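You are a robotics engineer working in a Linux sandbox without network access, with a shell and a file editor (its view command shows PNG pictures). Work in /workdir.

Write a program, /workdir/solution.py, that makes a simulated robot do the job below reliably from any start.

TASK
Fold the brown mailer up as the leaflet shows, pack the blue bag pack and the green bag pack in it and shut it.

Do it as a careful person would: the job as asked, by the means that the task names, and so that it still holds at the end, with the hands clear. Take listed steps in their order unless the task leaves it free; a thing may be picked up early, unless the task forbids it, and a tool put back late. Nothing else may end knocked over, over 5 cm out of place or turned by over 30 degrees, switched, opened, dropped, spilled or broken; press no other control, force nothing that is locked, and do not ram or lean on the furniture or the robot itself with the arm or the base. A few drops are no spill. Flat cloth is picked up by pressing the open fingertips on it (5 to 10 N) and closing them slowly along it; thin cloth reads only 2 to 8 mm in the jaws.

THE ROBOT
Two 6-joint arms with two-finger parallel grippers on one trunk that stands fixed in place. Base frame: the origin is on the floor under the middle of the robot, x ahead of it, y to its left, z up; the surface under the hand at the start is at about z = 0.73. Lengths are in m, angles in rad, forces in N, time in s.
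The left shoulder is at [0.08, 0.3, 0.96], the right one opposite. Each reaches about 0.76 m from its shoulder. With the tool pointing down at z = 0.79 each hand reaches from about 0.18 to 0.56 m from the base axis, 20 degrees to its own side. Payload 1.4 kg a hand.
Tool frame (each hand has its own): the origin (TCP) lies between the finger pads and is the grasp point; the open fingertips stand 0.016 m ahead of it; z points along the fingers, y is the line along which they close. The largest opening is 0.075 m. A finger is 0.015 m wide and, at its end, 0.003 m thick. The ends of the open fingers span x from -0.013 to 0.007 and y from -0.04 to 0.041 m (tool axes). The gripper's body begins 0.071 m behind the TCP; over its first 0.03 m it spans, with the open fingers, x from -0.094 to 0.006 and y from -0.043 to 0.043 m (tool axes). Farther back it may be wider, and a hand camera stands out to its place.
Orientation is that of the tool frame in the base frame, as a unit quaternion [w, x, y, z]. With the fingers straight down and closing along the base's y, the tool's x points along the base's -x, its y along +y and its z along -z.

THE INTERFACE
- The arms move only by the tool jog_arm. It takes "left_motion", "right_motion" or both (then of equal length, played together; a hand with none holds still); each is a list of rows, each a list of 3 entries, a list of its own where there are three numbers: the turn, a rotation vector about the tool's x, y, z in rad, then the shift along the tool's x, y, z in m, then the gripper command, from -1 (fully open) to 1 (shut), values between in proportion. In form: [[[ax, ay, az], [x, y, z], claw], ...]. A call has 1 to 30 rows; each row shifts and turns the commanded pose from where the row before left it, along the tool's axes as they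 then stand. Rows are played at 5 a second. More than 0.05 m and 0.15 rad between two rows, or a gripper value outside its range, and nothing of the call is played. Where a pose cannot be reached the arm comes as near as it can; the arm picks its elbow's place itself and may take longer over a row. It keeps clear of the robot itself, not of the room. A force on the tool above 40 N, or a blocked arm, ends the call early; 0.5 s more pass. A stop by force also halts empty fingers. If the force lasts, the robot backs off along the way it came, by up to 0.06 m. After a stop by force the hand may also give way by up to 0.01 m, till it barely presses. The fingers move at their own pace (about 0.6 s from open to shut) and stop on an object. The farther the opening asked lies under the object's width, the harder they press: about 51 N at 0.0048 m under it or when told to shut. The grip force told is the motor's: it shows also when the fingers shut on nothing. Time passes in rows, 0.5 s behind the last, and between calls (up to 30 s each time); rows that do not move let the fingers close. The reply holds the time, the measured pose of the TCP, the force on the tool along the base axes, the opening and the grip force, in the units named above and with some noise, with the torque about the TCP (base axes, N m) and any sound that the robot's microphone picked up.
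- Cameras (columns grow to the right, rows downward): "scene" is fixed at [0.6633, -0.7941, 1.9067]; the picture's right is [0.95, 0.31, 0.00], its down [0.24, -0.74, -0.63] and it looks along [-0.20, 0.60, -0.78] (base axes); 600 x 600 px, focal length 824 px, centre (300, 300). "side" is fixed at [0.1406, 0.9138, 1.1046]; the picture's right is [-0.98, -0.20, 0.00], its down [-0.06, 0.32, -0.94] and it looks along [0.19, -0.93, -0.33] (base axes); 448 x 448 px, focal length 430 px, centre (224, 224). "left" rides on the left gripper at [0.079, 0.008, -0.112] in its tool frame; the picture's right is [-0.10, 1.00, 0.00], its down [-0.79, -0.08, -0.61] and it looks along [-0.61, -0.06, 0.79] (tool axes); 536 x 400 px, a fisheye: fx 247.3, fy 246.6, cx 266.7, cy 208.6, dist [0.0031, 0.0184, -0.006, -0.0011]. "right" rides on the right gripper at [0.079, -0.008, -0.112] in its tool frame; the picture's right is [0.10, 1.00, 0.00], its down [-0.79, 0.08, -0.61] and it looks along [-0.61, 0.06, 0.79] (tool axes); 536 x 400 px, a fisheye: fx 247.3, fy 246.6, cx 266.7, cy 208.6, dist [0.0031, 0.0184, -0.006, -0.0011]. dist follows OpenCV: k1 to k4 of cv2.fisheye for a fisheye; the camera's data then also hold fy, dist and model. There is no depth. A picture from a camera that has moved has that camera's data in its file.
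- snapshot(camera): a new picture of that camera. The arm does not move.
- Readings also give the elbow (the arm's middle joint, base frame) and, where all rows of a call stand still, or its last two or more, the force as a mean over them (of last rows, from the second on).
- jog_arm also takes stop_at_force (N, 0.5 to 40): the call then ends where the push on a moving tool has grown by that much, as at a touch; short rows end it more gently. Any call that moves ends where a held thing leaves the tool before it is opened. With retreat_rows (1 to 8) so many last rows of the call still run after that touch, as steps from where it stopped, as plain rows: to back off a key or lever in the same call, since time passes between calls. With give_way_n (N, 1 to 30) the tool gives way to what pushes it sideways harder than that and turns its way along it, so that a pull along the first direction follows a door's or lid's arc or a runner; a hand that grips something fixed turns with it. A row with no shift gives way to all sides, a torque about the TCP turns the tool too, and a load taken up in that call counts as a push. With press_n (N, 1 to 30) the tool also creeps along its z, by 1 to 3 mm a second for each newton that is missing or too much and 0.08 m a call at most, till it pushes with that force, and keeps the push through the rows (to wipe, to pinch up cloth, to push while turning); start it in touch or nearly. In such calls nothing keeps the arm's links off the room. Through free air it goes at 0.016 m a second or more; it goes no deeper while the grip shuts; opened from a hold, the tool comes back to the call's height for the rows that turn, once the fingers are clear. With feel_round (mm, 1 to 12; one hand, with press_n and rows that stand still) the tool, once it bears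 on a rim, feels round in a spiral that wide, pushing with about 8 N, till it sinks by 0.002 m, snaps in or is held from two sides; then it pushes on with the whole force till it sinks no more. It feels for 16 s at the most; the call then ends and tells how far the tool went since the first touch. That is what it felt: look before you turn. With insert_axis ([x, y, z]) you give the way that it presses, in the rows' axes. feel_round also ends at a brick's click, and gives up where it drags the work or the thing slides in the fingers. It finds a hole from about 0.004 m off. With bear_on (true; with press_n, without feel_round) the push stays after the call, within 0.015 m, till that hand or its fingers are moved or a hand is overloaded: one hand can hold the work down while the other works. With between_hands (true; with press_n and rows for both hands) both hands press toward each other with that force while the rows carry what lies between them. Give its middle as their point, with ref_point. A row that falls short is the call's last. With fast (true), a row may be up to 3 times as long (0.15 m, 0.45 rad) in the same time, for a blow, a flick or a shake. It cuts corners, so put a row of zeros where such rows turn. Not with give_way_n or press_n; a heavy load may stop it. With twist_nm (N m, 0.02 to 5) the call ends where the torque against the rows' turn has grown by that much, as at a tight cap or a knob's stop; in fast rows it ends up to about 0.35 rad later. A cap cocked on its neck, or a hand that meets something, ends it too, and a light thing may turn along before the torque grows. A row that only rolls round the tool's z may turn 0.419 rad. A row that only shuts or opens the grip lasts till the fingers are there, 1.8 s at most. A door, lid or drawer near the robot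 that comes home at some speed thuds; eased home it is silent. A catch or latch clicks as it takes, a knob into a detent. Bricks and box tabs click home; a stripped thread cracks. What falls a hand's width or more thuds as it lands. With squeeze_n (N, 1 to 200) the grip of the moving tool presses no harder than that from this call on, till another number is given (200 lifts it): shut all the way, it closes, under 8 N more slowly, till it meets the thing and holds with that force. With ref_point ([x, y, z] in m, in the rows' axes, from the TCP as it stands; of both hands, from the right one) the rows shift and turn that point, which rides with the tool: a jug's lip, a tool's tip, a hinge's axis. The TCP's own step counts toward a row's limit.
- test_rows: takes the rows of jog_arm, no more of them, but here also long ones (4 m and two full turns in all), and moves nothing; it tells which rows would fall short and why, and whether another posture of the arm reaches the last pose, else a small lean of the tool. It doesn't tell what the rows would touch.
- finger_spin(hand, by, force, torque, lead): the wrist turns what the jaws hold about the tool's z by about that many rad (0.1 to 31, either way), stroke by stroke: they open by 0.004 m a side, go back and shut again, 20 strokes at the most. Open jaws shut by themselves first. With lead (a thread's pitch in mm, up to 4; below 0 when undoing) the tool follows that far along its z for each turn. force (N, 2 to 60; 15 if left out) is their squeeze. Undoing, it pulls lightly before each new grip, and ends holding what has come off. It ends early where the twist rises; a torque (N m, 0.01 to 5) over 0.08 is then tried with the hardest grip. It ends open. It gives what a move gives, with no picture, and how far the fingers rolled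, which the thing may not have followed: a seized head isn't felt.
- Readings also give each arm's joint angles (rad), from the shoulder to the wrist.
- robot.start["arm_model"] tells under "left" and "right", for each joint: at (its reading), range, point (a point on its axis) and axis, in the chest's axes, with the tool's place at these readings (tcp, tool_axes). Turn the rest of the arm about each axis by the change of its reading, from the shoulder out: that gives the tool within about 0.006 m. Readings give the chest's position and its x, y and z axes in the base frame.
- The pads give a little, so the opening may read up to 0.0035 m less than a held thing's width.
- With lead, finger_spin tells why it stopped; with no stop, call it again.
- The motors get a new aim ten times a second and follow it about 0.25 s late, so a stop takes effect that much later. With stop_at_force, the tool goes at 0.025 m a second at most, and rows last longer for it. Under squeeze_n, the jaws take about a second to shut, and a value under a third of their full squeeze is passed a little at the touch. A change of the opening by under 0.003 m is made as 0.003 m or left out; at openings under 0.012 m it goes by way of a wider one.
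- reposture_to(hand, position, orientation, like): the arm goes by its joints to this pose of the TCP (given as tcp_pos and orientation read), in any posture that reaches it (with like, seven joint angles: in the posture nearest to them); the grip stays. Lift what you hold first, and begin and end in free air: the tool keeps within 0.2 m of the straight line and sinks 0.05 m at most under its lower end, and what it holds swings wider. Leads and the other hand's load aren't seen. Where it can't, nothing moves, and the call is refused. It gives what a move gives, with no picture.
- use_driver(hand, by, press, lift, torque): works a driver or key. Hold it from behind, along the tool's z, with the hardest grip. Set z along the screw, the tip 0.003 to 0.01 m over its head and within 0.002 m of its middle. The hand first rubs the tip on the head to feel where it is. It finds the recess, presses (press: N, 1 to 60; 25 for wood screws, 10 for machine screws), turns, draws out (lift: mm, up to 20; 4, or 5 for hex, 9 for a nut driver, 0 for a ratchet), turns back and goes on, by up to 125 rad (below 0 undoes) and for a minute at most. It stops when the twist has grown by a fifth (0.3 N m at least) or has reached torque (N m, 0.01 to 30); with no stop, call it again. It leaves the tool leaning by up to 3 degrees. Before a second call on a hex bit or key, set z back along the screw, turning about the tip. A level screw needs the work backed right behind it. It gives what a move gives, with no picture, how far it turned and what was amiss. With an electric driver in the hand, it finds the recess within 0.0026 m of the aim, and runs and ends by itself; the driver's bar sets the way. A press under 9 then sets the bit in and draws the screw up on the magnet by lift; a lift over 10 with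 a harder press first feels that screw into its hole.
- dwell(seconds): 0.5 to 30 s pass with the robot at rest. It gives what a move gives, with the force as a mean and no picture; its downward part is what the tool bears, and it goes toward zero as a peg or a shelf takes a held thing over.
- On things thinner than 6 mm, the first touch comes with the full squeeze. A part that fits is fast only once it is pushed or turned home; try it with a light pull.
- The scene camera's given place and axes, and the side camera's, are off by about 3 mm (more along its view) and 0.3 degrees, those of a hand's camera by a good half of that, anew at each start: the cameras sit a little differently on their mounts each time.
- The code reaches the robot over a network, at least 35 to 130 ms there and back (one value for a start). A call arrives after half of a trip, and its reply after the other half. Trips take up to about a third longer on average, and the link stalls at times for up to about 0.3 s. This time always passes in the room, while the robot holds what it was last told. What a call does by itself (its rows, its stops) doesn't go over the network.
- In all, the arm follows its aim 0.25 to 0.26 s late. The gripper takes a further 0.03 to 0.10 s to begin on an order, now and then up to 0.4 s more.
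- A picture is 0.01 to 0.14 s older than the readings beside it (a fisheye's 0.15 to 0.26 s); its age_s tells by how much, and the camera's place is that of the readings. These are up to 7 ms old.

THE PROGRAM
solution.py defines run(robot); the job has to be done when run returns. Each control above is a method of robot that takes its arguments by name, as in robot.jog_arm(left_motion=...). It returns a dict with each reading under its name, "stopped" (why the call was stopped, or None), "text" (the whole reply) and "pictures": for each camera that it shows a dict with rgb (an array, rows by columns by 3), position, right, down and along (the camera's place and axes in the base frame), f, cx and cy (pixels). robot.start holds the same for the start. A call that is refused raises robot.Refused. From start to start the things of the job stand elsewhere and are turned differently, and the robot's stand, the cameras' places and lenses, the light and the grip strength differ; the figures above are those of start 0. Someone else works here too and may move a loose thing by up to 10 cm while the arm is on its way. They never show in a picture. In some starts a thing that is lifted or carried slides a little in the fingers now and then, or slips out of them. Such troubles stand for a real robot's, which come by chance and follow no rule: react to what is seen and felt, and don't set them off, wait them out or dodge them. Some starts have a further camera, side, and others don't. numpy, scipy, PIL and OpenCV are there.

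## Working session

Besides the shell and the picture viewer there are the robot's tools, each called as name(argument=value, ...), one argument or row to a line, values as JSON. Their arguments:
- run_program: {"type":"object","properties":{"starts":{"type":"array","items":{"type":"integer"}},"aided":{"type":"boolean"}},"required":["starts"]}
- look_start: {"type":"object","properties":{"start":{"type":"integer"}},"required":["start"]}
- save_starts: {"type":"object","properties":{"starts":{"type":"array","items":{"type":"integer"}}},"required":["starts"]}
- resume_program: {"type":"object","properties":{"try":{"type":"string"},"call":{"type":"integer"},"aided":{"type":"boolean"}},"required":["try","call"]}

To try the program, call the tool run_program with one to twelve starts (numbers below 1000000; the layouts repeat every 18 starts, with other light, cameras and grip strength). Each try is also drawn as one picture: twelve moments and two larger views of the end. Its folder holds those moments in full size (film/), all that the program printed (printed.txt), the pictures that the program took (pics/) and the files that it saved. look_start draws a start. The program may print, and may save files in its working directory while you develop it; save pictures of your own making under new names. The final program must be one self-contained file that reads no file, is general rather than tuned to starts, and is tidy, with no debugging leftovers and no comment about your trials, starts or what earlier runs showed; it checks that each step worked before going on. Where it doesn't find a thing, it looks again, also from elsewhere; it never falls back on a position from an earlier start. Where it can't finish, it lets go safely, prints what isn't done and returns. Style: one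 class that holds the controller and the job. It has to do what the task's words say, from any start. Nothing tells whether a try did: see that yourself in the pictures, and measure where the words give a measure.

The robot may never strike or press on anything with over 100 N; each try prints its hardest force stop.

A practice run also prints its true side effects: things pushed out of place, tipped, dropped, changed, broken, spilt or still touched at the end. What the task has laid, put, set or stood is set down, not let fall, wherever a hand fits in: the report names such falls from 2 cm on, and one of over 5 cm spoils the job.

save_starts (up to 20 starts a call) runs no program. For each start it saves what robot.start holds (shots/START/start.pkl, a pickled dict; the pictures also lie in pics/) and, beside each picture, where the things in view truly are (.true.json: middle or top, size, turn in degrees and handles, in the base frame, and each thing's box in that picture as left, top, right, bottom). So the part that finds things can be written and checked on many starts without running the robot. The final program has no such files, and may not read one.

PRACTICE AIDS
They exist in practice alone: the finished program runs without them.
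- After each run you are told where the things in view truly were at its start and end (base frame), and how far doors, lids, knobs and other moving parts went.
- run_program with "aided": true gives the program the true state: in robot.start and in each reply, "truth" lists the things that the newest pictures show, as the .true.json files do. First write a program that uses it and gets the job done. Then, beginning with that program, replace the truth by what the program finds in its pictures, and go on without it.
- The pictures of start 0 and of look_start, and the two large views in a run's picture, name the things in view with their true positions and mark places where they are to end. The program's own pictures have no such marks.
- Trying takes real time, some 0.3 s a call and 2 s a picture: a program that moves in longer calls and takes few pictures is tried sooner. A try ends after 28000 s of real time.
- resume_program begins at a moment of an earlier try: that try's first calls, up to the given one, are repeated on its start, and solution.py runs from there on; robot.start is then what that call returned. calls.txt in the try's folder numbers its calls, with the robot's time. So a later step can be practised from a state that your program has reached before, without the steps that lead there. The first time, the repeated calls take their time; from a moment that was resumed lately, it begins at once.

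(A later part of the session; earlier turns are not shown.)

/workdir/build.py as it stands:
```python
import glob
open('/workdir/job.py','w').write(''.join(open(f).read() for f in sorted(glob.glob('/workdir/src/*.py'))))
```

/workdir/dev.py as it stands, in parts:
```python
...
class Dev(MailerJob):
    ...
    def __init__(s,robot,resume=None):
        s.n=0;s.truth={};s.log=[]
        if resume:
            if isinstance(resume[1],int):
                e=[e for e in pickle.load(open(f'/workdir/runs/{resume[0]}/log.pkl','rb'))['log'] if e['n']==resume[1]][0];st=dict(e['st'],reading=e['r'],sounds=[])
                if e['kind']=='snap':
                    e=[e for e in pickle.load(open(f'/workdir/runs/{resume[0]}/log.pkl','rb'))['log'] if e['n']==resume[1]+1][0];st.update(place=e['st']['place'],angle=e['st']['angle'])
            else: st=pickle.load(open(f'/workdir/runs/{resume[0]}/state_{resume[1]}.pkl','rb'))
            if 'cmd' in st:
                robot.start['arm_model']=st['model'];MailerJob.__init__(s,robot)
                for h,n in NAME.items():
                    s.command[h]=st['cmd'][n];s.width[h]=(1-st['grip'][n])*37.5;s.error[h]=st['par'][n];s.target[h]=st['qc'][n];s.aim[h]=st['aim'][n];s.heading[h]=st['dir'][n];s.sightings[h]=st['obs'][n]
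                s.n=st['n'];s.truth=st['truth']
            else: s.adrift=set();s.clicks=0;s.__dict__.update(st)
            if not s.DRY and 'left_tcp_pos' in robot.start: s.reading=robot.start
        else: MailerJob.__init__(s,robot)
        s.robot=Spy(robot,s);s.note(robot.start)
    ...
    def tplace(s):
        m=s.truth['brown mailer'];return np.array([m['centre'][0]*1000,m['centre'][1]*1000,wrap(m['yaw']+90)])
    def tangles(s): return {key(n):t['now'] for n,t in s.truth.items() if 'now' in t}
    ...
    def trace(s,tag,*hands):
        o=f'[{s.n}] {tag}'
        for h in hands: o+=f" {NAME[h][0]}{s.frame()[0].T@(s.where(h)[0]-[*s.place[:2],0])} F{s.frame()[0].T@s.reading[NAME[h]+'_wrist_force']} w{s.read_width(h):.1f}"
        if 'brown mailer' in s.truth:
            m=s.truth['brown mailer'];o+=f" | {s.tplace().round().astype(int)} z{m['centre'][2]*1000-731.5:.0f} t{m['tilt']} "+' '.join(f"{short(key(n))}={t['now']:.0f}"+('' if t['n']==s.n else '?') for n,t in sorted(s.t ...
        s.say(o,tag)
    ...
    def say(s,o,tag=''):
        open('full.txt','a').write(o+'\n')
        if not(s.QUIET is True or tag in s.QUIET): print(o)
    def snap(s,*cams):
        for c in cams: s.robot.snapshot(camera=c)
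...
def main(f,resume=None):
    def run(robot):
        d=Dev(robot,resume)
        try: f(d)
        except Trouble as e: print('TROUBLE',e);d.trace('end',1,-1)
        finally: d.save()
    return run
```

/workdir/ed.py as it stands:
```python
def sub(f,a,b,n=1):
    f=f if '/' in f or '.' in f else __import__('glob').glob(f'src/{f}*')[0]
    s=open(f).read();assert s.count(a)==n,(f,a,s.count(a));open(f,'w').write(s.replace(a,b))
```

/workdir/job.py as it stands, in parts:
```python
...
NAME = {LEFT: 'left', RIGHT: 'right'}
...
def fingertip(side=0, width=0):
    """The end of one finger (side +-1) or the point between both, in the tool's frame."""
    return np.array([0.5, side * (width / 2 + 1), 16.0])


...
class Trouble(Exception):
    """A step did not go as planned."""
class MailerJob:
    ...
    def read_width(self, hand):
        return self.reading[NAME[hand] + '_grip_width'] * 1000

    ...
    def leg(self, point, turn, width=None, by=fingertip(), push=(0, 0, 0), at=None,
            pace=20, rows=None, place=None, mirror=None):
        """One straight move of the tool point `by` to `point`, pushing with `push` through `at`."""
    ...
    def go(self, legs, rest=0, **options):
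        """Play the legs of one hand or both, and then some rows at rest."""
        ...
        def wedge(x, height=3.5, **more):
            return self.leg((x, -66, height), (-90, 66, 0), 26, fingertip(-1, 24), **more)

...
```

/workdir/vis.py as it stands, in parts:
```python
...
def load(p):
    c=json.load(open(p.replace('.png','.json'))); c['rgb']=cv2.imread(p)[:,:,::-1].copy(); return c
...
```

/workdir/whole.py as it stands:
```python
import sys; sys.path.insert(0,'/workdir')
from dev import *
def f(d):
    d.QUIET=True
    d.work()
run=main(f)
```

```bash
cd /workdir; grep -H "STOP\|WITHDRAW\|TIGHT" runs/074_start*/full.txt runs/067_start*/full.txt | grep -v "ear does not\|start47\|start51" | sed -e 's/runs.//' -e 's/.full.txt//' | cut -c1-260; for r in 074_start50 067_start44 074_start38 074_start41 067_start40; do echo $r; grep -A3 -m1 "pinch" runs/$r/full.txt | cut -c1-200; done
```

```text
074_start38:[143] WITHDRAW the front wall is not in the jaws
074_start41:[104] WITHDRAW the front wall is not in the jaws
074_start41:STOP 274 stopped in row 13 (left hand): the force on the tool passed its limit at 40 N (the readings are from after the stop); the commanded pose is now the measured one []
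074_start41:[274] WITHDRAW stopped in row 13 (left hand): the force on the tool passed its limit at 40 N (the readings are from after the stop)
074_start46:[101] WITHDRAW the front wall is not in the jaws
074_start46:[131] WITHDRAW the front wall is not in the jaws
074_start46:[161] WITHDRAW the front wall is not in the jaws
074_start46:[191] WITHDRAW the front wall is not in the jaws
074_start46:STOP 358 stopped in row 5 (right hand): the held thing left the tool; the commanded pose is now the measured one []
074_start46:STOP 359 stopped in row 1 (right hand): the held thing left the tool; the commanded pose is now the measured one []
074_start50:STOP 128 stopped in row 2 (left hand): the force on the tool passed its limit at 40 N (the readings are from after the stop); the commanded pose is now the measured one []
074_start50:[128] WITHDRAW stopped in row 2 (left hand): the force on the tool passed its limit at 40 N (the readings are from after the stop)
067_start38:[266] WITHDRAW the tabs do not click
067_start38:[331] WITHDRAW the tabs do not click
067_start38:[396] WITHDRAW the tabs do not click
067_start38:[461] WITHDRAW the tabs do not click
067_start38:[526] WITHDRAW the tabs do not click
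067_start38:[546] WITHDRAW the panel ('outer', -1) does not stay folded
067_start39:[349] WITHDRAW the wing and the lid are not in the jaws
067_start39:[382] WITHDRAW the wing and the lid are not in the jaws
067_start39:[415] WITHDRAW the wing and the lid are not in the jaws
067_start39:[448] WITHDRAW the wing and the lid are not in the jaws
067_start39:[481] WITHDRAW the wing and the lid are not in the jaws
067_start39:[501] WITHDRAW the panel ('wing', -1) does not stay folded
067_start40:[98] WITHDRAW the front wall is not in the jaws
067_start40:[364] WITHDRAW the wing and the lid are not in the jaws
067_start40:[397] WITHDRAW the wing and the lid are not in the jaws
067_start40:[430] WITHDRAW the wing and the lid are not in the jaws
067_start40:[463] WITHDRAW the wing and the lid are not in the jaws
067_start40:[496] WITHDRAW the wing and the lid are not in the jaws
067_start40:[516] WITHDRAW the panel ('wing', 1) does not stay folded
067_start41:[99] WITHDRAW the edge of the front wall is not pinched
067_start41:[252] WITHDRAW the tabs do not click
067_start41:[317] WITHDRAW the tabs do not click
067_start41:[382] WITHDRAW the tabs do not click
067_start41:[447] WITHDRAW the tabs do not click
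067_start41:STOP 502 stopped in row 12 (right hand): the force on the tool passed its limit at 40 N (the readings are from after the stop); the commanded pose is now the measured one []
067_start41:[512] WITHDRAW the tabs do not click
067_start41:[534] WITHDRAW the panel ('outer', -1) does not stay folded
067_start42:[93] WITHDRAW the edge of the front wall is not pinched
067_start44:STOP 100 stopped in row 2 (right hand): the force on the tool passed its limit at 40 N (the readings are from after the stop); the commanded pose is now the measured one []
067_start44:[100] WITHDRAW stopped in row 2 (right hand): the force on the tool passed its limit at 40 N (the readings are from after the stop)
067_start46:[235] WITHDRAW the rolled side is not in the jaws
067_start46:[271] WITHDRAW the rolled side is not in the jaws
067_start46:[307] WITHDRAW the rolled side is not in the jaws
067_start46:[343] WITHDRAW the rolled side is not in the jaws
067_start46:[379] WITHDRAW the rolled side is not in the jaws
067_start46:[399] WITHDRAW the panel ('outer', 1) does not stay folded
074_start50
[125] pinch l[-81.9  46.9   8.5] F[-4.1 -2.7 14.2] w66.0 | [435 -43  59] z-0 t0 front=10
[127] wedge r[-89.3 -64.4  10.1] F[-1.4  1.3  3.8] w26.1 | [435 -43  59] z-0 t0 front=12
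STOP 128 stopped in row 2 (left hand): the force on the tool passed its limit at 40 N (the readings are from after the stop); the commanded pose is now the measured one []
[128] WITHDRAW stopped in row 2 (left hand): the force on the tool passed its limit at 40 N (the readings are from after the stop)
067_start44
[97] pinch r[-86.2  49.8   6.9] F[-5.7 -3.9 13.2] w61.0 | [438  37 -61] z-0 t0 front=10
[99] wedge l[-86.5 -63.6  11.4] F[-4.2  1.2  2.8] w26.0 | [439  36 -61] z-0 t0 front=12
STOP 100 stopped in row 2 (right hand): the force on the tool passed its limit at 40 N (the readings are from after the stop); the commanded pose is now the measured one []
[100] WITHDRAW stopped in row 2 (right hand): the force on the tool passed its limit at 40 N (the readings are from after the stop)
074_start38
[140] pinch r[-80.8  46.    6.6] F[-5.1 -3.2 12.2] w66.7 | [434  32 -62] z-0 t0 front=10
[142] wedge l[-88.3 -65.4  11.7] F[-3.5  2.   3.7] w25.9 | [434  15 -70] z0 t0 
[143] grip front wall l[-93.4 -61.7  13.8] F[ 1.  -0.9 -2.8] w0.0 | [434  15 -70] z-0 t0 
[143] WITHDRAW the front wall is not in the jaws
074_start41
[101] pinch r[-83.4  46.    6.3] F[-4.9 -3.7 12.2] w61.9 | [437  47 -65] z-0 t0 front=10
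[103] wedge l[-87.5 -64.8  12. ] F[-3.1  0.9  3.8] w26.1 | [438  31 -71] z-0 t0 
[104] grip front wall l[-93.1 -63.1  11.3] F[ 2.3 -2.1 -3.8] w0.0 | [437  30 -71] z0 t0 
[104] WITHDRAW the front wall is not in the jaws
067_start40
[95] pinch l[-83.7  48.3   5.8] F[-5.5 -4.5 12.9] w63.0 | [428 -43  60] z-0 t0 front=9
[97] wedge r[-85.7 -68.7  14.1] F[-3.1  1.4  3.7] w26.0 | [429 -36  62] z-0 t0 
[98] grip front wall r[-93.9 -64.8  15.8] F[ 2.  -0.7 -4. ] w0.0 | [429 -36  62] z-0 t0 
[98] WITHDRAW the front wall is not in the jaws
```

```bash
cd /workdir; python - <<'EOF'
import pickle
for r,ns in (('074_start50',(125,126,127,128)),('067_start44',(99,100)),('074_start49',(105,106,107)),('074_start41',(273,274))):
    D={e['n']:e for e in pickle.load(open(f'/workdir/runs/{r}/log.pkl','rb'))['log']}
    for n in ns:
        e=D[n]['r'];print(r,n,e['time_s'],*[f"{h[0]} p{e[h+'_tcp_pos']} F{e[h+'_wrist_force']} w{e[h+'_grip_width']} g{e[h+'_finger_force']}" for h in('left','right')])
EOF
grep -B6 "STOP 274" runs/074_start41/full.txt | cut -c1-250; ls runs/074_start50; tail -5 runs/074_start50/printed.txt; sed -n 126,130p runs/074_start50/calls.txt
```

```text
074_start50 125 243.3 l p[0.3543, -0.0733, 0.7529] F[0.2, -4.9, 14.2] w0.066 g6.4 r p[0.4186, -0.1959, 0.7598] F[-1.2, -1.6, 2.7] w0.0261 g0.1
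074_start50 126 244.7 l p[0.3544, -0.0726, 0.7536] F[0.5, -6.2, 13.1] w0.0657 g5.9 r p[0.4194, -0.194, 0.7487] F[-3.4, -1.9, 5.8] w0.0257 g0.0
074_start50 127 246.3 l p[0.3544, -0.0726, 0.7536] F[1.4, -6.0, 13.5] w0.0657 g5.2 r p[0.4393, -0.1611, 0.7484] F[-1.8, -0.5, 3.8] w0.0261 g0.0
074_start50 128 247.3 l p[0.3548, -0.0741, 0.7554] F[-1.0, -0.5, 2.4] w0.0644 g0.1 r p[0.441, -0.1607, 0.7484] F[-0.4, 0.9, 0.8] w0.0026 g50.6
067_start44 99 207.0 l p[0.4504, 0.1496, 0.746] F[-3.1, 3.1, 2.8] w0.026 g0.9 r p[0.3567, 0.0883, 0.7576] F[0.9, 5.7, 13.0] w0.0605 g4.2
067_start44 100 207.9 l p[0.4514, 0.1489, 0.7459] F[-0.3, -0.4, -0.2] w0.0025 g59.4 r p[0.3585, 0.0888, 0.7597] F[0.2, 0.4, 3.8] w0.0565 g0.1
074_start49 105 216.3 l p[0.3733, -0.0895, 0.7534] F[1.6, -5.4, 13.2] w0.063 g5.5 r p[0.4678, -0.1632, 0.7544] F[-3.1, -1.2, 3.7] w0.0263 g0.0
074_start49 106 218.1 l p[0.3728, -0.0889, 0.7538] F[0.1, -3.7, 13.7] w0.0605 g4.0 r p[0.4683, -0.1666, 0.7557] F[5.8, 4.9, -5.7] w0.0025 g57.9
074_start49 107 219.8 l p[0.3721, -0.0906, 0.7536] F[-1.5, -1.9, 11.7] w0.0547 g6.5 r p[0.469, -0.1647, 0.7581] F[0.4, 2.2, 0.3] w0.0025 g58.3
074_start41 273 777.7 l p[0.3747, 0.0692, 0.7727] F[-2.3, 6.6, 17.3] w0.0022 g59.4 r p[0.4229, -0.0831, 0.7749] F[-5.6, 3.0, 12.5] w0.0181 g6.9
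074_start41 274 780.9 l p[0.3766, 0.0674, 0.7739] F[0.1, 0.5, 1.3] w0.0024 g59.6 r p[0.4237, -0.0829, 0.7629] F[-2.5, -1.5, 3.0] w0.0085 g59.8
MARK fold_ear-11 260 t=748.0
[262] nudged r[61.4 73.9 34.7] F[ 7.2  0.5 -1.9] w0.0 | [434  -1   0] z2 t3 back=92 front=92 Lbe=89 Lfe=91 Rbe=89 Rfe=86
[266] look [431.7  -0.5   0.4] 0.96 327 err [-2.3  0.5  0.4] t0 back=89(89)
[269] under r[-12.3 189.9  24.9] F[ 5.3  3.3 -2.7] w0.0 | [431   9   1] z0 t0 back=88 front=89 Lbe=89 Lfe=91 Rbe=89 Rfe=86 Ri=6 Ro=13 Rt=7
[270] up r[ -7.1  84.7 101.2] F[-4.8  5.1  1.7] w30.7 | [431   9   1] z-0 t0 back=88? front=89 Lbe=89 Lfe=91 Rbe=90 Rfe=90 Ri=11 Ro=90 Rt=13
[273] over r[-4.5 76.2 36.5] F[-5.6 -3.  12.5] w18.1 | [431   9   1] z-0 t0 back=88 front=89 Lbe=89 Lfe=91 Rbe=89 Rfe=89 Ri=65 Ro=89 Rt=96
STOP 274 stopped in row 13 (left hand): the force on the tool passed its limit at 40 N (the readings are from after the stop); the commanded pose is now the measured one []
calls.txt
film
film.png
full.txt
log.pkl
pics
printed.txt
solution.py
state_blue.pkl
state_crease_lid.pkl
state_crease_tuck.pkl
state_fold_ear-1-1.pkl
state_fold_ear-11.pkl
state_fold_ear1-1.pkl
state_fold_ear11.pkl
state_fold_wing-1.pkl
state_fold_wing1.pkl
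state_green.pkl
state_press_lid.pkl
state_ready.pkl
state_roll_side-1.pkl
state_roll_side1.pkl
state_stand_back_wall.pkl
state_start_back_wall.pkl
state_start_front_wall.pkl
state_tuck_lid.pkl
Setback: stopped in row 2 (left hand): the force on the tool passed its limit at 40 N (the readings are from after the stop).
Setback: the ear does not give way.
The mailer is folded, packed and shut.
126 244.7 s jog_arm
127 246.3 s jog_arm
128 247.3 s jog_arm
129 248.7 s jog_arm
130 250.1 s jog_arm
```

```bash
cd /workdir; cat > px.py <<'EOF'
import sys; sys.path.insert(0,'/workdir')
from dev import *
def trial(d,variants,reps):
    self=d;lifter=d.mirror;d.QUIET=True
    d.snap('scene');bias=d.place-d.tplace()
    for rep in range(reps):
      for v in variants:
        P=dict(inset=-42,tilt=3.5,sq=7,press=17,pitch=-12,rows=5,w=54,fx=2,end=-6,h=6);P.update(v)
        def lift(roll, width, push=(0, 0, 0), height=P['h'], rows=3):
            return self.leg((P['inset'], 45, height), (-90, roll, P['pitch']), width, fingertip(1, max(width, 70)), push, rows=rows)
        t,N=P['tilt'],-P['press']
        try:
            self.go({lifter: [lift(t, 75, height=20), lift(t, 75, rows=4)]},squeeze_n=200)
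            self.go({lifter: lift(t, 75, (0, 0, N), rows=4)})
            self.go({lifter: lift(t, P['w'], (P['fx'], 0, N), rows=5)}, squeeze_n=P['sq'])
            g=lambda:f"w{self.read_width(lifter):.1f} g{self.reading[NAME[lifter]+'_finger_force']:.1f} f{self.tangles()['front']:.0f}"
            o=g()
            self.go({lifter: lift(P['end'], P['w'], (P['fx'], 0, N), rows=P['rows'])});o+=' | '+g()
            self.go({lifter: lift(P['end']-2, P['w'], (P['fx'], 0, N), rows=1)},rest=3);o+=' | '+g()
            self.go({lifter: lift(P['end']-2, P['w'], (P['fx'], 0, N), rows=5)});o+=' | '+g()
            d.say(f"{v} {o}")
            self.go({lifter: [lift(0, P['w'], rows=4),lift(0,75,rows=4),lift(t,75,height=20)]})
        except Trouble as e: d.say(f'{v} {e}');self.go({lifter: [lift(t,75,height=40)]})
        d.place=d.tplace()+bias
EOF
cat > solution.py <<'EOF'
import sys; sys.path.insert(0,'/workdir')
from px import *
V=[{},dict(sq=10),dict(sq=13),dict(tilt=2),dict(tilt=2,sq=10),dict(pitch=0),dict(pitch=-5,sq=10),dict(press=21,sq=11),dict(inset=-38,sq=10),dict(end=-4)]
run=main(lambda d:trial(d,V,3),('074_start46',94))
EOF
```

```text
(no output)
```

resume_program(
  try="074_start46",
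  call=94,
  aided=true,
)

```text
start 46: the program ran to its end; ended at 522 s after 183 calls; force stops 0; side effects: none; picture: runs/081_start46/film.png
truly, at the start (base frame, m): brown mailer middle [0.37, 0.041, 0.731], turned -107.0 degrees; blue bag pack middle [0.437, 0.379, 0.738], turned 4.0 degrees; brown mailer inside top [0.374, 0.04, 0.733], turned -107.0 degrees; green bag pack middle [0.503, -0.232, 0.738], turned -156.0 degrees; brown mailer right outer wall middle [0.333, -0.077, 0.731], turned to -0.0 degrees (shut 90.0, open 0.0); brown mailer right wall top middle [0.324, -0.108, 0.731], turned to 0.0 degrees (shut 90.0, open 0.0); brown mailer right inner wall middle [0.314, -0.139, 0.731], turned to 0.0 degrees (shut 90.0, open 0.0); brown mailer right front ear middle [0.258, -0.043, 0.731], turned to -0.0 degrees (shut 90.0, open 0.0); brown mailer right back ear middle [0.415, -0.092, 0.731], turned to 0.0 degrees (shut 90.0, open 0.0); brown mailer front wall middle [0.291, 0.066, 0.731], turned to 0.0 degrees (shut 90.0, open 0.0); brown mailer back wall middle [0.45, 0.016, 0.731], turned to -0.0 degrees (shut 90.0, open 0.0); brown mailer right lid wing middle [0.498, -0.108, 0.731], turned to 0.0 degrees (shut 90.0, open 0.0); brown mailer left front ear middle [0.326, 0.174, 0.731], turned to -0.0 degrees (shut 90.0, open 0.0); brown mailer lid middle [0.528, -0.009, 0.731], turned to -0.0 degrees (shut 90.0, open 0.0); brown mailer left outer wall middle [0.407, 0.158, 0.731], turned to -0.0 degrees (shut 90.0, open 0.0); brown mailer left wall top middle [0.417, 0.19, 0.731], turned to 0.0 degrees (shut 90.0, open 0.0)
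truly, at the end (base frame, m): brown mailer middle [0.43, 0.041, 0.732], turned -150.0 degrees; blue bag pack middle [0.397, 0.469, 0.738], turned 0.0 degrees; brown mailer inside top [0.432, 0.038, 0.733], turned -150.0 degrees; green bag pack middle [0.409, -0.466, 0.738], turned 179.0 degrees; brown mailer front wall middle [0.389, 0.114, 0.732], turned to 0.5 degrees (shut 90.0, open 0.0); brown mailer right front ear middle [0.291, 0.057, 0.732], turned to 1.3 degrees (shut 90.0, open 0.0); brown mailer right outer wall middle [0.323, -0.019, 0.732], turned to 0.0 degrees (shut 90.0, open 0.0); brown mailer left front ear middle [0.489, 0.169, 0.732], turned to 0.2 degrees (shut 90.0, open 0.0); brown mailer right wall top middle [0.294, -0.036, 0.732], turned to -0.0 degrees (shut 90.0, open 0.0); brown mailer right inner wall middle [0.266, -0.052, 0.732], turned to -0.0 degrees (shut 90.0, open 0.0); brown mailer back wall middle [0.471, -0.032, 0.732], turned to 0.0 degrees (shut 90.0, open 0.0); brown mailer right back ear middle [0.372, -0.086, 0.732], turned to 0.0 degrees (shut 90.0, open 0.0); brown mailer left outer wall middle [0.537, 0.102, 0.732], turned to 0.1 degrees (shut 90.0, open 0.0); brown mailer left wall top middle [0.566, 0.118, 0.732], turned to 0.0 degrees (shut 90.0, open 0.0); brown mailer left inner wall middle [0.594, 0.134, 0.732], turned to 0.0 degrees (shut 90.0, open 0.0); brown mailer left back ear middle [0.569, 0.026, 0.732], turned to 0.1 degrees (shut 90.0, open 0.0)
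truly, parts that move: brown mailer right outer wall turns from 90 (shut) to 0 (open) degrees: -0 at the start, -0 to -0 on the way, 0 at the end; brown mailer right wall top turns from 90 (shut) to 0 (open) degrees: 0 at the start, 0 to 0 on the way, -0 at the end; brown mailer right inner wall turns from 90 (shut) to 0 (open) degrees: 0 at the start, 0 to 0 on the way, -0 at the end; brown mailer right front ear turns from 90 (shut) to 0 (open) degrees: -0 at the start, -0 to 1.4 on the way, 1.3 at the end; brown mailer right back ear turns from 90 (shut) to 0 (open) degrees: 0 at the start, 0 to 0 on the way, 0 at the end; brown mailer front wall turns from 90 (shut) to 0 (open) degrees: 0 at the start, -0.6 to 12.7 on the way, 0.5 at the end; brown mailer back wall turns from 90 (shut) to 0 (open) degrees: -0 at the start, -0 to 0.1 on the way, 0 at the end; brown mailer right lid wing turns from 90 (shut) to 0 (open) degrees: 0 at the start, 0 to 0 on the way, -0 at the end
```

```bash
cd /workdir; sort -s -t'}' -k1,1 runs/081_start46/full.txt | cut -c1-220
```

```text
STOP 132 None [('right hand out of reach, approached as far as the arm can', 'row 4 (row 4: the arm would meet the other arm; short by 0.013 m and 0.017 rad)')]
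STOP 135 None [('right hand out of reach, approached as far as the arm can', 'row 1 (row 1: the arm would meet the other arm; short by 0.008 m and 0.017 rad)')]
STOP 138 stopped in row 4 (right hand): the arm was blocked (hand on something outside); the commanded pose is now the measured one []
STOP 190 None [('right hand out of reach, approached as far as the arm can', 'row 2 (row 2: the arm would meet the other arm; short by 0.004 m and 0.0 rad)')]
STOP 200 stopped in row 4 (right hand): the arm was blocked (hand on something outside); the commanded pose is now the measured one []
STOP 252 None [('right hand out of reach, approached as far as the arm can', 'row 2 (row 2: the arm would meet the other arm; short by 0.005 m and 0.0 rad)')]
STOP 262 stopped in row 4 (right hand): the arm was blocked (hand on something outside); the commanded pose is now the measured one []
{} w63.5 g6.6 f0 | w54.0 g0.0 f0 | w54.0 g0.1 f0 | w54.0 g0.0 f0
{} w61.2 g9.6 f1 | w61.0 g8.7 f9 | w61.0 g7.7 f11 | w61.0 g8.0 f11
{} w67.8 g5.4 f0 | w65.5 g10.8 f10 | w65.5 g10.2 f13 | w65.5 g10.0 f13
{'end': -4} w62.0 g6.9 f1 | w61.7 g5.3 f7 | w61.5 g5.5 f9 | w61.5 g5.5 f10
{'end': -4} w67.8 g6.1 f1 | w61.7 g0.2 f0 | w55.0 g0.0 f0 | w55.3 g0.0 f0
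{'end': -4} w65.5 g7.4 f1 | w65.3 g5.8 f8 | w65.0 g4.5 f10 | w65.0 g4.7 f10
{'inset': -38, 'sq': 10} w70.5 g5.9 f0 | w67.5 g6.7 f8 | w65.3 g9.6 f11 | w65.3 g9.0 f11
{'inset': -38, 'sq': 10} w73.5 g8.5 f0 | w73.0 g7.3 f9 | w73.0 g6.4 f12 | w73.0 g6.5 f12
{'inset': -38, 'sq': 10} w73.2 g8.1 f0 | w73.0 g6.8 f9 | w70.7 g10.3 f12 | w70.7 g10.5 f12
{'pitch': -5, 'sq': 10} right hand out of reach, approached as far as the arm can
{'pitch': -5, 'sq': 10} w60.5 g9.1 f-0 | w53.0 g0.1 f0 | w53.0 g0.1 f0 | w53.0 g0.1 f0
{'pitch': -5, 'sq': 10} w71.7 g10.8 f0 | w71.5 g9.3 f10 | w71.2 g8.2 f12 | w71.2 g8.3 f12
{'pitch': 0} right hand out of reach, approached as far as the arm can
{'pitch': 0} right hand out of reach, approached as far as the arm can
{'pitch': 0} right hand out of reach, approached as far as the arm can
{'press': 21, 'sq': 11} stopped in row 4 (right hand): the arm was blocked (hand on something outside)
{'press': 21, 'sq': 11} stopped in row 4 (right hand): the arm was blocked (hand on something outside)
{'press': 21, 'sq': 11} stopped in row 4 (right hand): the arm was blocked (hand on something outside)
{'sq': 10} w66.0 g10.5 f0 | w53.5 g0.1 f0 | w53.5 g0.0 f0 | w53.5 g0.1 f0
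{'sq': 10} w62.2 g8.0 f1 | w62.0 g6.6 f9 | w54.0 g0.1 f0 | w54.0 g0.1 f0
{'sq': 10} w65.5 g9.7 f1 | w65.3 g7.3 f10 | w65.0 g6.9 f13 | w65.0 g7.2 f13
{'sq': 13} w66.8 g7.9 f0 | w54.0 g0.2 f0 | w54.0 g0.1 f0 | w54.0 g0.1 f0
{'sq': 13} w60.5 g10.1 f0 | w60.2 g8.3 f8 | w60.2 g8.0 f11 | w60.2 g8.2 f11
{'sq': 13} w67.3 g8.7 f0 | w65.8 g9.4 f10 | w65.5 g9.0 f13 | w65.5 g9.3 f13
{'tilt': 2} w69.3 g9.6 f1 | w69.0 g6.9 f9 | w69.0 g6.3 f12 | w69.0 g6.5 f12
{'tilt': 2} w67.0 g6.4 f1 | w66.8 g5.6 f8 | w66.8 g4.6 f10 | w66.8 g4.5 f10
{'tilt': 2} w70.0 g9.5 f1 | w69.8 g8.3 f9 | w69.8 g7.3 f12 | w69.8 g6.4 f12
{'tilt': 2, 'sq': 10} w68.8 g7.7 f1 | w66.0 g9.3 f11 | w66.0 g7.9 f13 | w66.0 g7.5 f13
{'tilt': 2, 'sq': 10} w66.8 g9.6 f1 | w66.5 g8.0 f10 | w66.3 g7.4 f12 | w66.3 g7.8 f12
{'tilt': 2, 'sq': 10} w67.8 g12.0 f1 | w67.3 g10.3 f10 | w67.3 g9.8 f12 | w67.3 g9.5 f12
```

```bash
cd /workdir; python - <<'EOF'
from ed import sub
sub('px.py',"            o=g()\n","            if 'mid' in P: self.go({lifter: lift(P['mid'], P['w'], (P['fx'], 0, N), rows=6)})\n            o=g()\n")
EOF
cat > solution.py <<'EOF'
import sys; sys.path.insert(0,'/workdir')
from px import *
V=[dict(tilt=2,sq=10),dict(tilt=1,sq=10),dict(tilt=3,mid=1,sq=10),dict(tilt=3,mid=0,sq=10),dict(tilt=2,sq=10,inset=-40),dict(tilt=3,mid=.5,sq=10,inset=-40),dict(tilt=3,mid=.5,sq=7)]
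def run(robot):
    import pickle
    for R in (('074_start38',136),('074_start41',97),('074_start50',121),('074_start46',94),('067_start42',89)):
        e=[e for e in pickle.load(open(f'/workdir/runs/{R[0]}/log.pkl','rb'))['log'] if e['n']==R[1]][0]
        if np.abs(np.subtract(e['r']['left_tcp_pos'],robot.start['left_tcp_pos'])).max()<.001: return main(lambda d:trial(d,V,3),R)(robot)
EOF
cat > pxs.py <<'EOF'
import sys,re,glob,collections
T=collections.defaultdict(list)
for r in sys.argv[1:]:
    for l in open(glob.glob(f'/workdir/runs/{r}*')[0]+'/full.txt'):
        if l[0]=='{':
            k,v=l.split('} ');m=re.findall(r'w(\S+) g(\S+) f(\S+)',v);T[k].append(f'{float(m[-1][0]):.0f}/{float(m[-1][1]):.0f}/{m[-1][2]}' if m and float(m[-1][2])>5 else 'XXX' if m else '?')
for k,v in T.items(): print(k,*v)
EOF
```

```text
(no output)
```

resume_program(
  try="074_start38",
  call=136,
  aided=true,
)

```text
start 38: the program ran to its end; ended at 558 s after 160 calls; force stops 0; side effects: none; picture: runs/082_start38/film.png
truly, at the start (base frame, m): brown mailer middle [0.435, -0.049, 0.731], turned -158.0 degrees; blue bag pack middle [0.552, 0.258, 0.738], turned -71.0 degrees; brown mailer inside top [0.437, -0.052, 0.733], turned -158.0 degrees; green bag pack middle [0.317, -0.287, 0.738], turned -96.0 degrees; brown mailer right inner wall middle [0.261, -0.119, 0.731], turned to 0.0 degrees (shut 90.0, open 0.0); brown mailer right wall top middle [0.291, -0.107, 0.731], turned to 0.0 degrees (shut 90.0, open 0.0); brown mailer right back ear middle [0.361, -0.167, 0.731], turned to 0.0 degrees (shut 90.0, open 0.0); brown mailer right outer wall middle [0.321, -0.095, 0.731], turned to -0.0 degrees (shut 90.0, open 0.0); brown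 mailer right lid wing middle [0.402, -0.241, 0.731], turned to 0.0 degrees (shut 90.0, open 0.0); brown mailer right front ear middle [0.299, -0.015, 0.731], turned to -0.0 degrees (shut 90.0, open 0.0); brown mailer back wall middle [0.467, -0.126, 0.731], turned to -0.0 degrees (shut 90.0, open 0.0); brown mailer lid middle [0.498, -0.202, 0.731], turned to -0.0 degrees (shut 90.0, open 0.0); brown mailer front wall middle [0.404, 0.029, 0.731], turned to 0.0 degrees (shut 90.0, open 0.0); brown mailer tuck flap middle [0.527, -0.274, 0.731], turned to -0.0 degrees (shut 90.0, open 0.0); brown mailer left back ear middle [0.571, -0.082, 0.731], turned to 0.0 degrees (shut 90.0, open 0.0); brown mailer left lid wing middle [0.594, -0.163, 0.731], turned to 0.0 degrees (shut 90.0, open 0.0)
truly, at the end (base frame, m): brown mailer middle [0.446, 0.014, 0.732], turned -150.0 degrees; blue bag pack middle [0.402, 0.458, 0.738], turned 2.0 degrees; brown mailer inside top [0.448, 0.011, 0.733], turned -150.0 degrees; green bag pack middle [0.404, -0.475, 0.738], turned 180.0 degrees; brown mailer front wall middle [0.404, 0.086, 0.732], turned to 0.3 degrees (shut 90.0, open 0.0); brown mailer right front ear middle [0.306, 0.029, 0.732], turned to 0.0 degrees (shut 90.0, open 0.0); brown mailer right outer wall middle [0.339, -0.047, 0.732], turned to 0.0 degrees (shut 90.0, open 0.0); brown mailer left front ear middle [0.503, 0.142, 0.732], turned to 0.0 degrees (shut 90.0, open 0.0); brown mailer right wall top middle [0.311, -0.064, 0.732], turned to -0.0 degrees (shut 90.0, open 0.0); brown mailer right inner wall middle [0.283, -0.08, 0.732], turned to 0.0 degrees (shut 90.0, open 0.0); brown mailer back wall middle [0.488, -0.058, 0.732], turned to -0.0 degrees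 (shut 90.0, open 0.0); brown mailer right back ear middle [0.388, -0.114, 0.732], turned to 0.0 degrees (shut 90.0, open 0.0); brown mailer left outer wall middle [0.552, 0.076, 0.732], turned to 0.0 degrees (shut 90.0, open 0.0); brown mailer left wall top middle [0.581, 0.092, 0.732], turned to 0.0 degrees (shut 90.0, open 0.0); brown mailer left inner wall middle [0.609, 0.108, 0.732], turned to 0.0 degrees (shut 90.0, open 0.0); brown mailer left back ear middle [0.585, 0.0, 0.732], turned to 0.0 degrees (shut 90.0, open 0.0)
truly, parts that move: brown mailer right inner wall turns from 90 (shut) to 0 (open) degrees: 0 at the start, 0 to 0 on the way, 0 at the end; brown mailer right wall top turns from 90 (shut) to 0 (open) degrees: 0 at the start, 0 to 0 on the way, -0 at the end; brown mailer right back ear turns from 90 (shut) to 0 (open) degrees: 0 at the start, 0 to 0 on the way, 0 at the end; brown mailer right outer wall turns from 90 (shut) to 0 (open) degrees: -0 at the start, -0 to 0.1 on the way, 0 at the end; brown mailer right lid wing turns from 90 (shut) to 0 (open) degrees: 0 at the start, 0 to 0.1 on the way, -0 at the end; brown mailer right front ear turns from 90 (shut) to 0 (open) degrees: -0 at the start, -0 to -0 on the way, 0 at the end; brown mailer back wall turns from 90 (shut) to 0 (open) degrees: -0 at the start, -0 to -0 on the way, -0 at the end; brown mailer lid turns from 90 (shut) to 0 (open) degrees: -0 at the start, -0 to -0 on the way, -0 at the end
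```

resume_program(
  try="074_start41",
  call=97,
  aided=true,
)

```text
start 41: the program ran to its end; ended at 505 s after 160 calls; force stops 0; side effects: none; picture: runs/083_start41/film.png
truly, at the start (base frame, m): brown mailer middle [0.353, 0.128, 0.731], turned 142.0 degrees; blue bag pack middle [0.431, 0.421, 0.738], turned 2.0 degrees; brown mailer inside top [0.35, 0.125, 0.733], turned 142.0 degrees; green bag pack middle [0.402, -0.294, 0.738], turned 122.0 degrees; brown mailer right front ear middle [0.315, 0.263, 0.731], turned to -0.0 degrees (shut 90.0, open 0.0); brown mailer front wall middle [0.404, 0.193, 0.731], turned to 0.0 degrees (shut 90.0, open 0.0); brown mailer right outer wall middle [0.256, 0.204, 0.731], turned to -0.0 degrees (shut 90.0, open 0.0); brown mailer right wall top middle [0.231, 0.225, 0.731], turned to -0.0 degrees (shut 90.0, open 0.0); brown mailer right inner wall middle [0.205, 0.245, 0.731], turned to -0.0 degrees (shut 90.0, open 0.0); brown mailer left front ear middle [0.493, 0.122, 0.731], turned to -0.0 degrees (shut 90.0, open 0.0); brown mailer right back ear middle [0.213, 0.134, 0.731], turned to 0.0 degrees (shut 90.0, open 0.0); brown mailer back wall middle [0.301, 0.063, 0.731], turned to -0.0 degrees (shut 90.0, open 0.0); brown mailer left outer wall middle [0.449, 0.052, 0.731], turned to -0.0 degrees (shut 90.0, open 0.0); brown mailer left wall top middle [0.475, 0.031, 0.731], turned to 0.0 degrees (shut 90.0, open 0.0); brown mailer left back ear middle [0.391, -0.007, 0.731], turned to 0.0 degrees (shut 90.0, open 0.0); brown mailer right lid wing middle [0.169, 0.062, 0.731], turned to -0.0 degrees (shut 90.0, open 0.0)
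truly, at the end (base frame, m): brown mailer middle [0.444, 0.039, 0.732], turned -153.0 degrees; blue bag pack middle [0.431, 0.421, 0.738], turned 2.0 degrees; brown mailer inside top [0.446, 0.035, 0.733], turned -153.0 degrees; green bag pack middle [0.406, -0.467, 0.738], turned 180.0 degrees; brown mailer front wall middle [0.406, 0.113, 0.732], turned to 0.5 degrees (shut 90.0, open 0.0); brown mailer right front ear middle [0.305, 0.06, 0.732], turned to 0.0 degrees (shut 90.0, open 0.0); brown mailer right outer wall middle [0.334, -0.018, 0.732], turned to 0.0 degrees (shut 90.0, open 0.0); brown mailer left front ear middle [0.507, 0.164, 0.732], turned to 0.0 degrees (shut 90.0, open 0.0); brown mailer right wall top middle [0.305, -0.033, 0.732], turned to -0.0 degrees (shut 90.0, open 0.0); brown mailer right inner wall middle [0.277, -0.048, 0.732], turned to -0.0 degrees (shut 90.0, open 0.0); brown mailer back wall middle [0.482, -0.036, 0.732], turned to 0.0 degrees (shut 90.0, open 0.0); brown mailer right back ear middle [0.381, -0.086, 0.732], turned to 0.0 degrees (shut 90.0, open 0.0); brown mailer left outer wall middle [0.553, 0.095, 0.732], turned to 0.1 degrees (shut 90.0, open 0.0); brown mailer left wall top middle [0.582, 0.11, 0.732], turned to -0.0 degrees (shut 90.0, open 0.0); brown mailer left inner wall middle [0.611, 0.125, 0.732], turned to -0.0 degrees (shut 90.0, open 0.0); brown mailer left back ear middle [0.582, 0.018, 0.732], turned to 0.0 degrees (shut 90.0, open 0.0)
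truly, parts that move: brown mailer right front ear turns from 90 (shut) to 0 (open) degrees: -0 at the start, -0 to -0 on the way, 0 at the end; brown mailer front wall turns from 90 (shut) to 0 (open) degrees: 0 at the start, 0 to 12.4 on the way, 0.5 at the end; brown mailer right outer wall turns from 90 (shut) to 0 (open) degrees: -0 at the start, -0 to 0.1 on the way, 0 at the end; brown mailer right wall top turns from 90 (shut) to 0 (open) degrees: -0 at the start, -0 to -0 on the way, -0 at the end; brown mailer right inner wall turns from 90 (shut) to 0 (open) degrees: -0 at the start, -0 to -0 on the way, -0 at the end; brown mailer left front ear turns from 90 (shut) to 0 (open) degrees: -0 at the start, -0 to 0.1 on the way, 0 at the end; brown mailer right back ear turns from 90 (shut) to 0 (open) degrees: 0 at the start, 0 to 0 on the way, 0 at the end; brown mailer back wall turns from 90 (shut) to 0 (open) degrees: -0 at the start, -0 to -0 on the way, 0 at the end
```

resume_program(
  try="074_start50",
  call=121,
  aided=true,
)

```text
start 50: the program ran to its end; ended at 529 s after 160 calls; force stops 0; side effects: none; picture: runs/084_start50/film.png
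truly, at the start (base frame, m): brown mailer middle [0.445, -0.003, 0.731], turned -71.0 degrees; blue bag pack middle [0.562, 0.377, 0.738], turned 42.0 degrees; brown mailer inside top [0.449, -0.002, 0.733], turned -71.0 degrees; green bag pack middle [0.608, -0.293, 0.738], turned 153.0 degrees; brown mailer left wall top middle [0.393, 0.144, 0.731], turned to 0.0 degrees (shut 90.0, open 0.0); brown mailer left inner wall middle [0.383, 0.175, 0.731], turned to 0.0 degrees (shut 90.0, open 0.0); brown mailer left outer wall middle [0.404, 0.113, 0.731], turned to -0.0 degrees (shut 90.0, open 0.0); brown mailer left front ear middle [0.33, 0.077, 0.731], turned to -0.0 degrees (shut 90.0, open 0.0); brown mailer left back ear middle [0.485, 0.132, 0.731], turned to 0.0 degrees (shut 90.0, open 0.0); brown mailer front wall middle [0.366, -0.03, 0.731], turned to 0.0 degrees (shut 90.0, open 0.0); brown mailer back wall middle [0.524, 0.025, 0.731], turned to -0.0 degrees (shut 90.0, open 0.0); brown mailer left lid wing middle [0.567, 0.15, 0.731], turned to 0.0 degrees (shut 90.0, open 0.0); brown mailer lid middle [0.601, 0.052, 0.731], turned to -0.0 degrees (shut 90.0, open 0.0); brown mailer right front ear middle [0.405, -0.137, 0.731], turned to -0.0 degrees (shut 90.0, open 0.0); brown mailer right outer wall middle [0.486, -0.119, 0.731], turned to -0.0 degrees (shut 90.0, open 0.0); brown mailer right back ear middle [0.56, -0.083, 0.731], turned to 0.0 degrees (shut 90.0, open 0.0)
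truly, at the end (base frame, m): brown mailer middle [0.449, -0.023, 0.732], turned -34.0 degrees; blue bag pack middle [0.408, 0.458, 0.738], turned 0.0 degrees; brown mailer inside top [0.451, -0.02, 0.733], turned -34.0 degrees; green bag pack middle [0.399, -0.476, 0.738], turned -180.0 degrees; brown mailer front wall middle [0.402, -0.092, 0.732], turned to 0.4 degrees (shut 90.0, open 0.0); brown mailer left front ear middle [0.309, -0.027, 0.732], turned to 0.1 degrees (shut 90.0, open 0.0); brown mailer left outer wall middle [0.347, 0.046, 0.732], turned to 0.0 degrees (shut 90.0, open 0.0); brown mailer left wall top middle [0.32, 0.065, 0.732], turned to 0.0 degrees (shut 90.0, open 0.0); brown mailer right front ear middle [0.496, -0.155, 0.732], turned to 0.0 degrees (shut 90.0, open 0.0); brown mailer left inner wall middle [0.294, 0.083, 0.732], turned to -0.0 degrees (shut 90.0, open 0.0); brown mailer back wall middle [0.496, 0.046, 0.732], turned to 0.0 degrees (shut 90.0, open 0.0); brown mailer left back ear middle [0.401, 0.108, 0.732], turned to 0.0 degrees (shut 90.0, open 0.0); brown mailer right outer wall middle [0.55, -0.093, 0.732], turned to 0.0 degrees (shut 90.0, open 0.0); brown mailer right wall top middle [0.578, -0.111, 0.732], turned to -0.0 degrees (shut 90.0, open 0.0); brown mailer right back ear middle [0.589, -0.02, 0.732], turned to 0.0 degrees (shut 90.0, open 0.0); brown mailer right inner wall middle [0.604, -0.13, 0.732], turned to -0.0 degrees (shut 90.0, open 0.0)
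truly, parts that move: brown mailer left wall top turns from 90 (shut) to 0 (open) degrees: 0 at the start, 0 to 0 on the way, 0 at the end; brown mailer left inner wall turns from 90 (shut) to 0 (open) degrees: 0 at the start, 0 to 0 on the way, -0 at the end; brown mailer left outer wall turns from 90 (shut) to 0 (open) degrees: -0 at the start, -0 to -0 on the way, 0 at the end; brown mailer left front ear turns from 90 (shut) to 0 (open) degrees: -0 at the start, -0 to 0.1 on the way, 0.1 at the end; brown mailer left back ear turns from 90 (shut) to 0 (open) degrees: 0 at the start, 0 to 0 on the way, 0 at the end; brown mailer front wall turns from 90 (shut) to 0 (open) degrees: 0 at the start, -0.3 to 13.3 on the way, 0.4 at the end; brown mailer back wall turns from 90 (shut) to 0 (open) degrees: -0 at the start, -0 to -0 on the way, 0 at the end; brown mailer left lid wing turns from 90 (shut) to 0 (open) degrees: 0 at the start, 0 to 0 on the way, -0 at the end
```

```bash
cd /workdir; python pxs.py 082 083 084
```

```text
{'tilt': 2, 'sq': 10 66/7/12 70/6/12 65/8/12 XXX 67/6/12 64/6/12 70/6/12 70/6/13 74/8/12
{'tilt': 1, 'sq': 10 68/8/11 70/7/11 67/8/11 68/8/11 66/8/11 69/8/10 71/8/12 XXX 73/6/11
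{'tilt': 3, 'mid': 1, 'sq': 10 XXX 65/8/13 XXX 60/6/11 XXX 63/6/12 67/7/12 68/8/13 69/8/12
{'tilt': 3, 'mid': 0, 'sq': 10 65/9/12 65/8/13 65/8/13 65/7/12 XXX 63/7/12 65/7/13 69/6/13 68/8/13
{'tilt': 2, 'sq': 10, 'inset': -40 73/6/12 70/8/12 XXX 70/7/12 70/7/12 70/7/12 74/8/12 XXX XXX
{'tilt': 3, 'mid': 0.5, 'sq': 10, 'inset': -40 60/9/12 67/8/13 68/6/12 XXX XXX XXX 68/8/13 68/8/13 XXX
{'tilt': 3, 'mid': 0.5, 'sq': 7 64/9/12 67/4/12 67/5/13 XXX 63/4/12 63/5/12 68/7/12 XXX 69/8/12
```

```bash
cd /workdir; grep -h "f-\?0$" runs/08[234]*/full.txt | cut -c1-150
```

```text
{'tilt': 3, 'mid': 1, 'sq': 10} w67.7 g6.0 f3 | w53.3 g0.1 f0 | w53.3 g0.1 f0 | w53.3 g0.1 f0
{'tilt': 2, 'sq': 10, 'inset': -40} w67.0 g7.5 f1 | w55.7 g0.1 f0 | w55.7 g0.1 f0 | w55.7 g0.0 f0
{'tilt': 2, 'sq': 10} w69.0 g7.3 f1 | w54.6 g0.0 f0 | w54.6 g0.1 f0 | w54.6 g0.1 f0
{'tilt': 3, 'mid': 0.5, 'sq': 10, 'inset': -40} w65.4 g6.8 f3 | w54.1 g0.0 f0 | w54.1 g0.0 f0 | w54.1 g0.1 f0
{'tilt': 3, 'mid': 1, 'sq': 10} w65.3 g8.0 f3 | w65.0 g6.7 f10 | w53.8 g0.0 f0 | w53.8 g0.0 f0
{'tilt': 3, 'mid': 0, 'sq': 10} w65.4 g7.1 f3 | w54.2 g0.1 f0 | w54.2 g0.1 f0 | w54.2 g0.0 f0
{'tilt': 3, 'mid': 0.5, 'sq': 10, 'inset': -40} w65.6 g7.9 f3 | w65.3 g6.0 f10 | w54.2 g0.1 f0 | w54.1 g0.0 f0
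{'tilt': 3, 'mid': 0.5, 'sq': 10, 'inset': -40} w65.6 g6.4 f3 | w54.4 g0.1 f0 | w54.4 g0.0 f0 | w54.4 g0.1 f0
{'tilt': 1, 'sq': 10} w73.3 g7.9 f0 | w72.9 g6.3 f9 | w58.4 g0.0 f0 | w55.1 g0.1 f0
{'tilt': 2, 'sq': 10, 'inset': -40} w60.7 g3.7 f-0 | w53.5 g0.1 f0 | w53.5 g0.1 f0 | w53.5 g0.2 f0
{'tilt': 3, 'mid': 0.5, 'sq': 7} w70.3 g5.9 f3 | w70.0 g4.0 f10 | w58.4 g0.0 f0 | w55.1 g0.0 f0
{'tilt': 2, 'sq': 10, 'inset': -40} w58.4 g4.3 f-0 | w52.8 g0.1 f0 | w52.8 g0.1 f0 | w52.8 g0.0 f0
{'tilt': 3, 'mid': 0.5, 'sq': 10, 'inset': -40} w54.5 g0.0 f0 | w54.5 g0.0 f0 | w54.5 g0.1 f0 | w54.5 g0.1 f0
```

```bash
cd /workdir; python - <<'EOF'
from ed import sub
sub('5',"""        inset, tilt = ((-42, 3.5), (-42, 3.5), (-43.5, 3), (-40.5, 4), (-42, 2))[self.attempt]
""","""        inset = (-42, -42, -43.5, -40.5, -45)[self.attempt]
""")
sub('5',"""        self.go({lifter: dict(lift(tilt, 75, height=70, rows=None), swing=True), folder: dict(wedge(-150, 70), swing=True)})
        self.go({lifter: [lift(tilt, 75, height=20), lift(tilt, 75, rows=4)],
                 folder: [wedge(-140, 22, rows=3), wedge(-135, 12, rows=3)]})
        self.go({lifter: lift(tilt, 75, (0, 0, -17), rows=4)})
        self.go({lifter: lift(tilt, 54, (2, 0, -17), rows=5)}, squeeze_n=7)
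        self.go({lifter: lift(-6, 54, (2, 0, -17), rows=5)})
        self.trace('pinch', lifter)
        if self.read_width(lifter) < 54.8:
            raise Trouble('the edge of the front wall is not pinched')
        self.go({lifter: lift(-8, 54, (2, 0, -17), rows=1), folder: wedge(-130, push=(0, 0, -2), rows=4)})
""","""        self.go({lifter: dict(lift(2, 75, height=70, rows=None), swing=True), folder: dict(wedge(-150, 70), swing=True)})
        for tilt in (1.5, 2.5, 1):
            self.go({lifter: [lift(tilt, 75, height=20), lift(tilt, 75, rows=4)],
                     folder: [wedge(-140, 22, rows=3), wedge(-135, 12, rows=3)]})
            self.go({lifter: lift(tilt, 75, (0, 0, -17), rows=4)})
            self.go({lifter: lift(tilt, 54, (2, 0, -17), rows=5)}, squeeze_n=10)
            self.go({lifter: lift(-6, 54, (2, 0, -17), rows=5)})
            self.go({lifter: lift(-8, 54, (2, 0, -17), rows=1), folder: wedge(-130, push=(0, 0, -2), rows=4)})
            self.trace('pinch', lifter)
            if self.reading[NAME[lifter] + '_finger_force'] > 2:
                break
            self.go({lifter: [lift(0, 54, rows=4), lift(0, 75, rows=4)]}, squeeze_n=200)
        else:
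            raise Trouble('the edge of the front wall is not pinched')
""")
EOF
python build.py; cp whole.py solution.py; cat sh.sh
```

```text
#!/bin/bash
sed -E 's/ [LR](be|fe|i|o|t)=[0-9?-]+//g; s/ z-?0 t0//; s/ (back|front)=(89|9[01])\??//g; s/ [LR]w=10[2-4]\??//g' runs/$1/full.txt | cut -c1-${2:-200}
```

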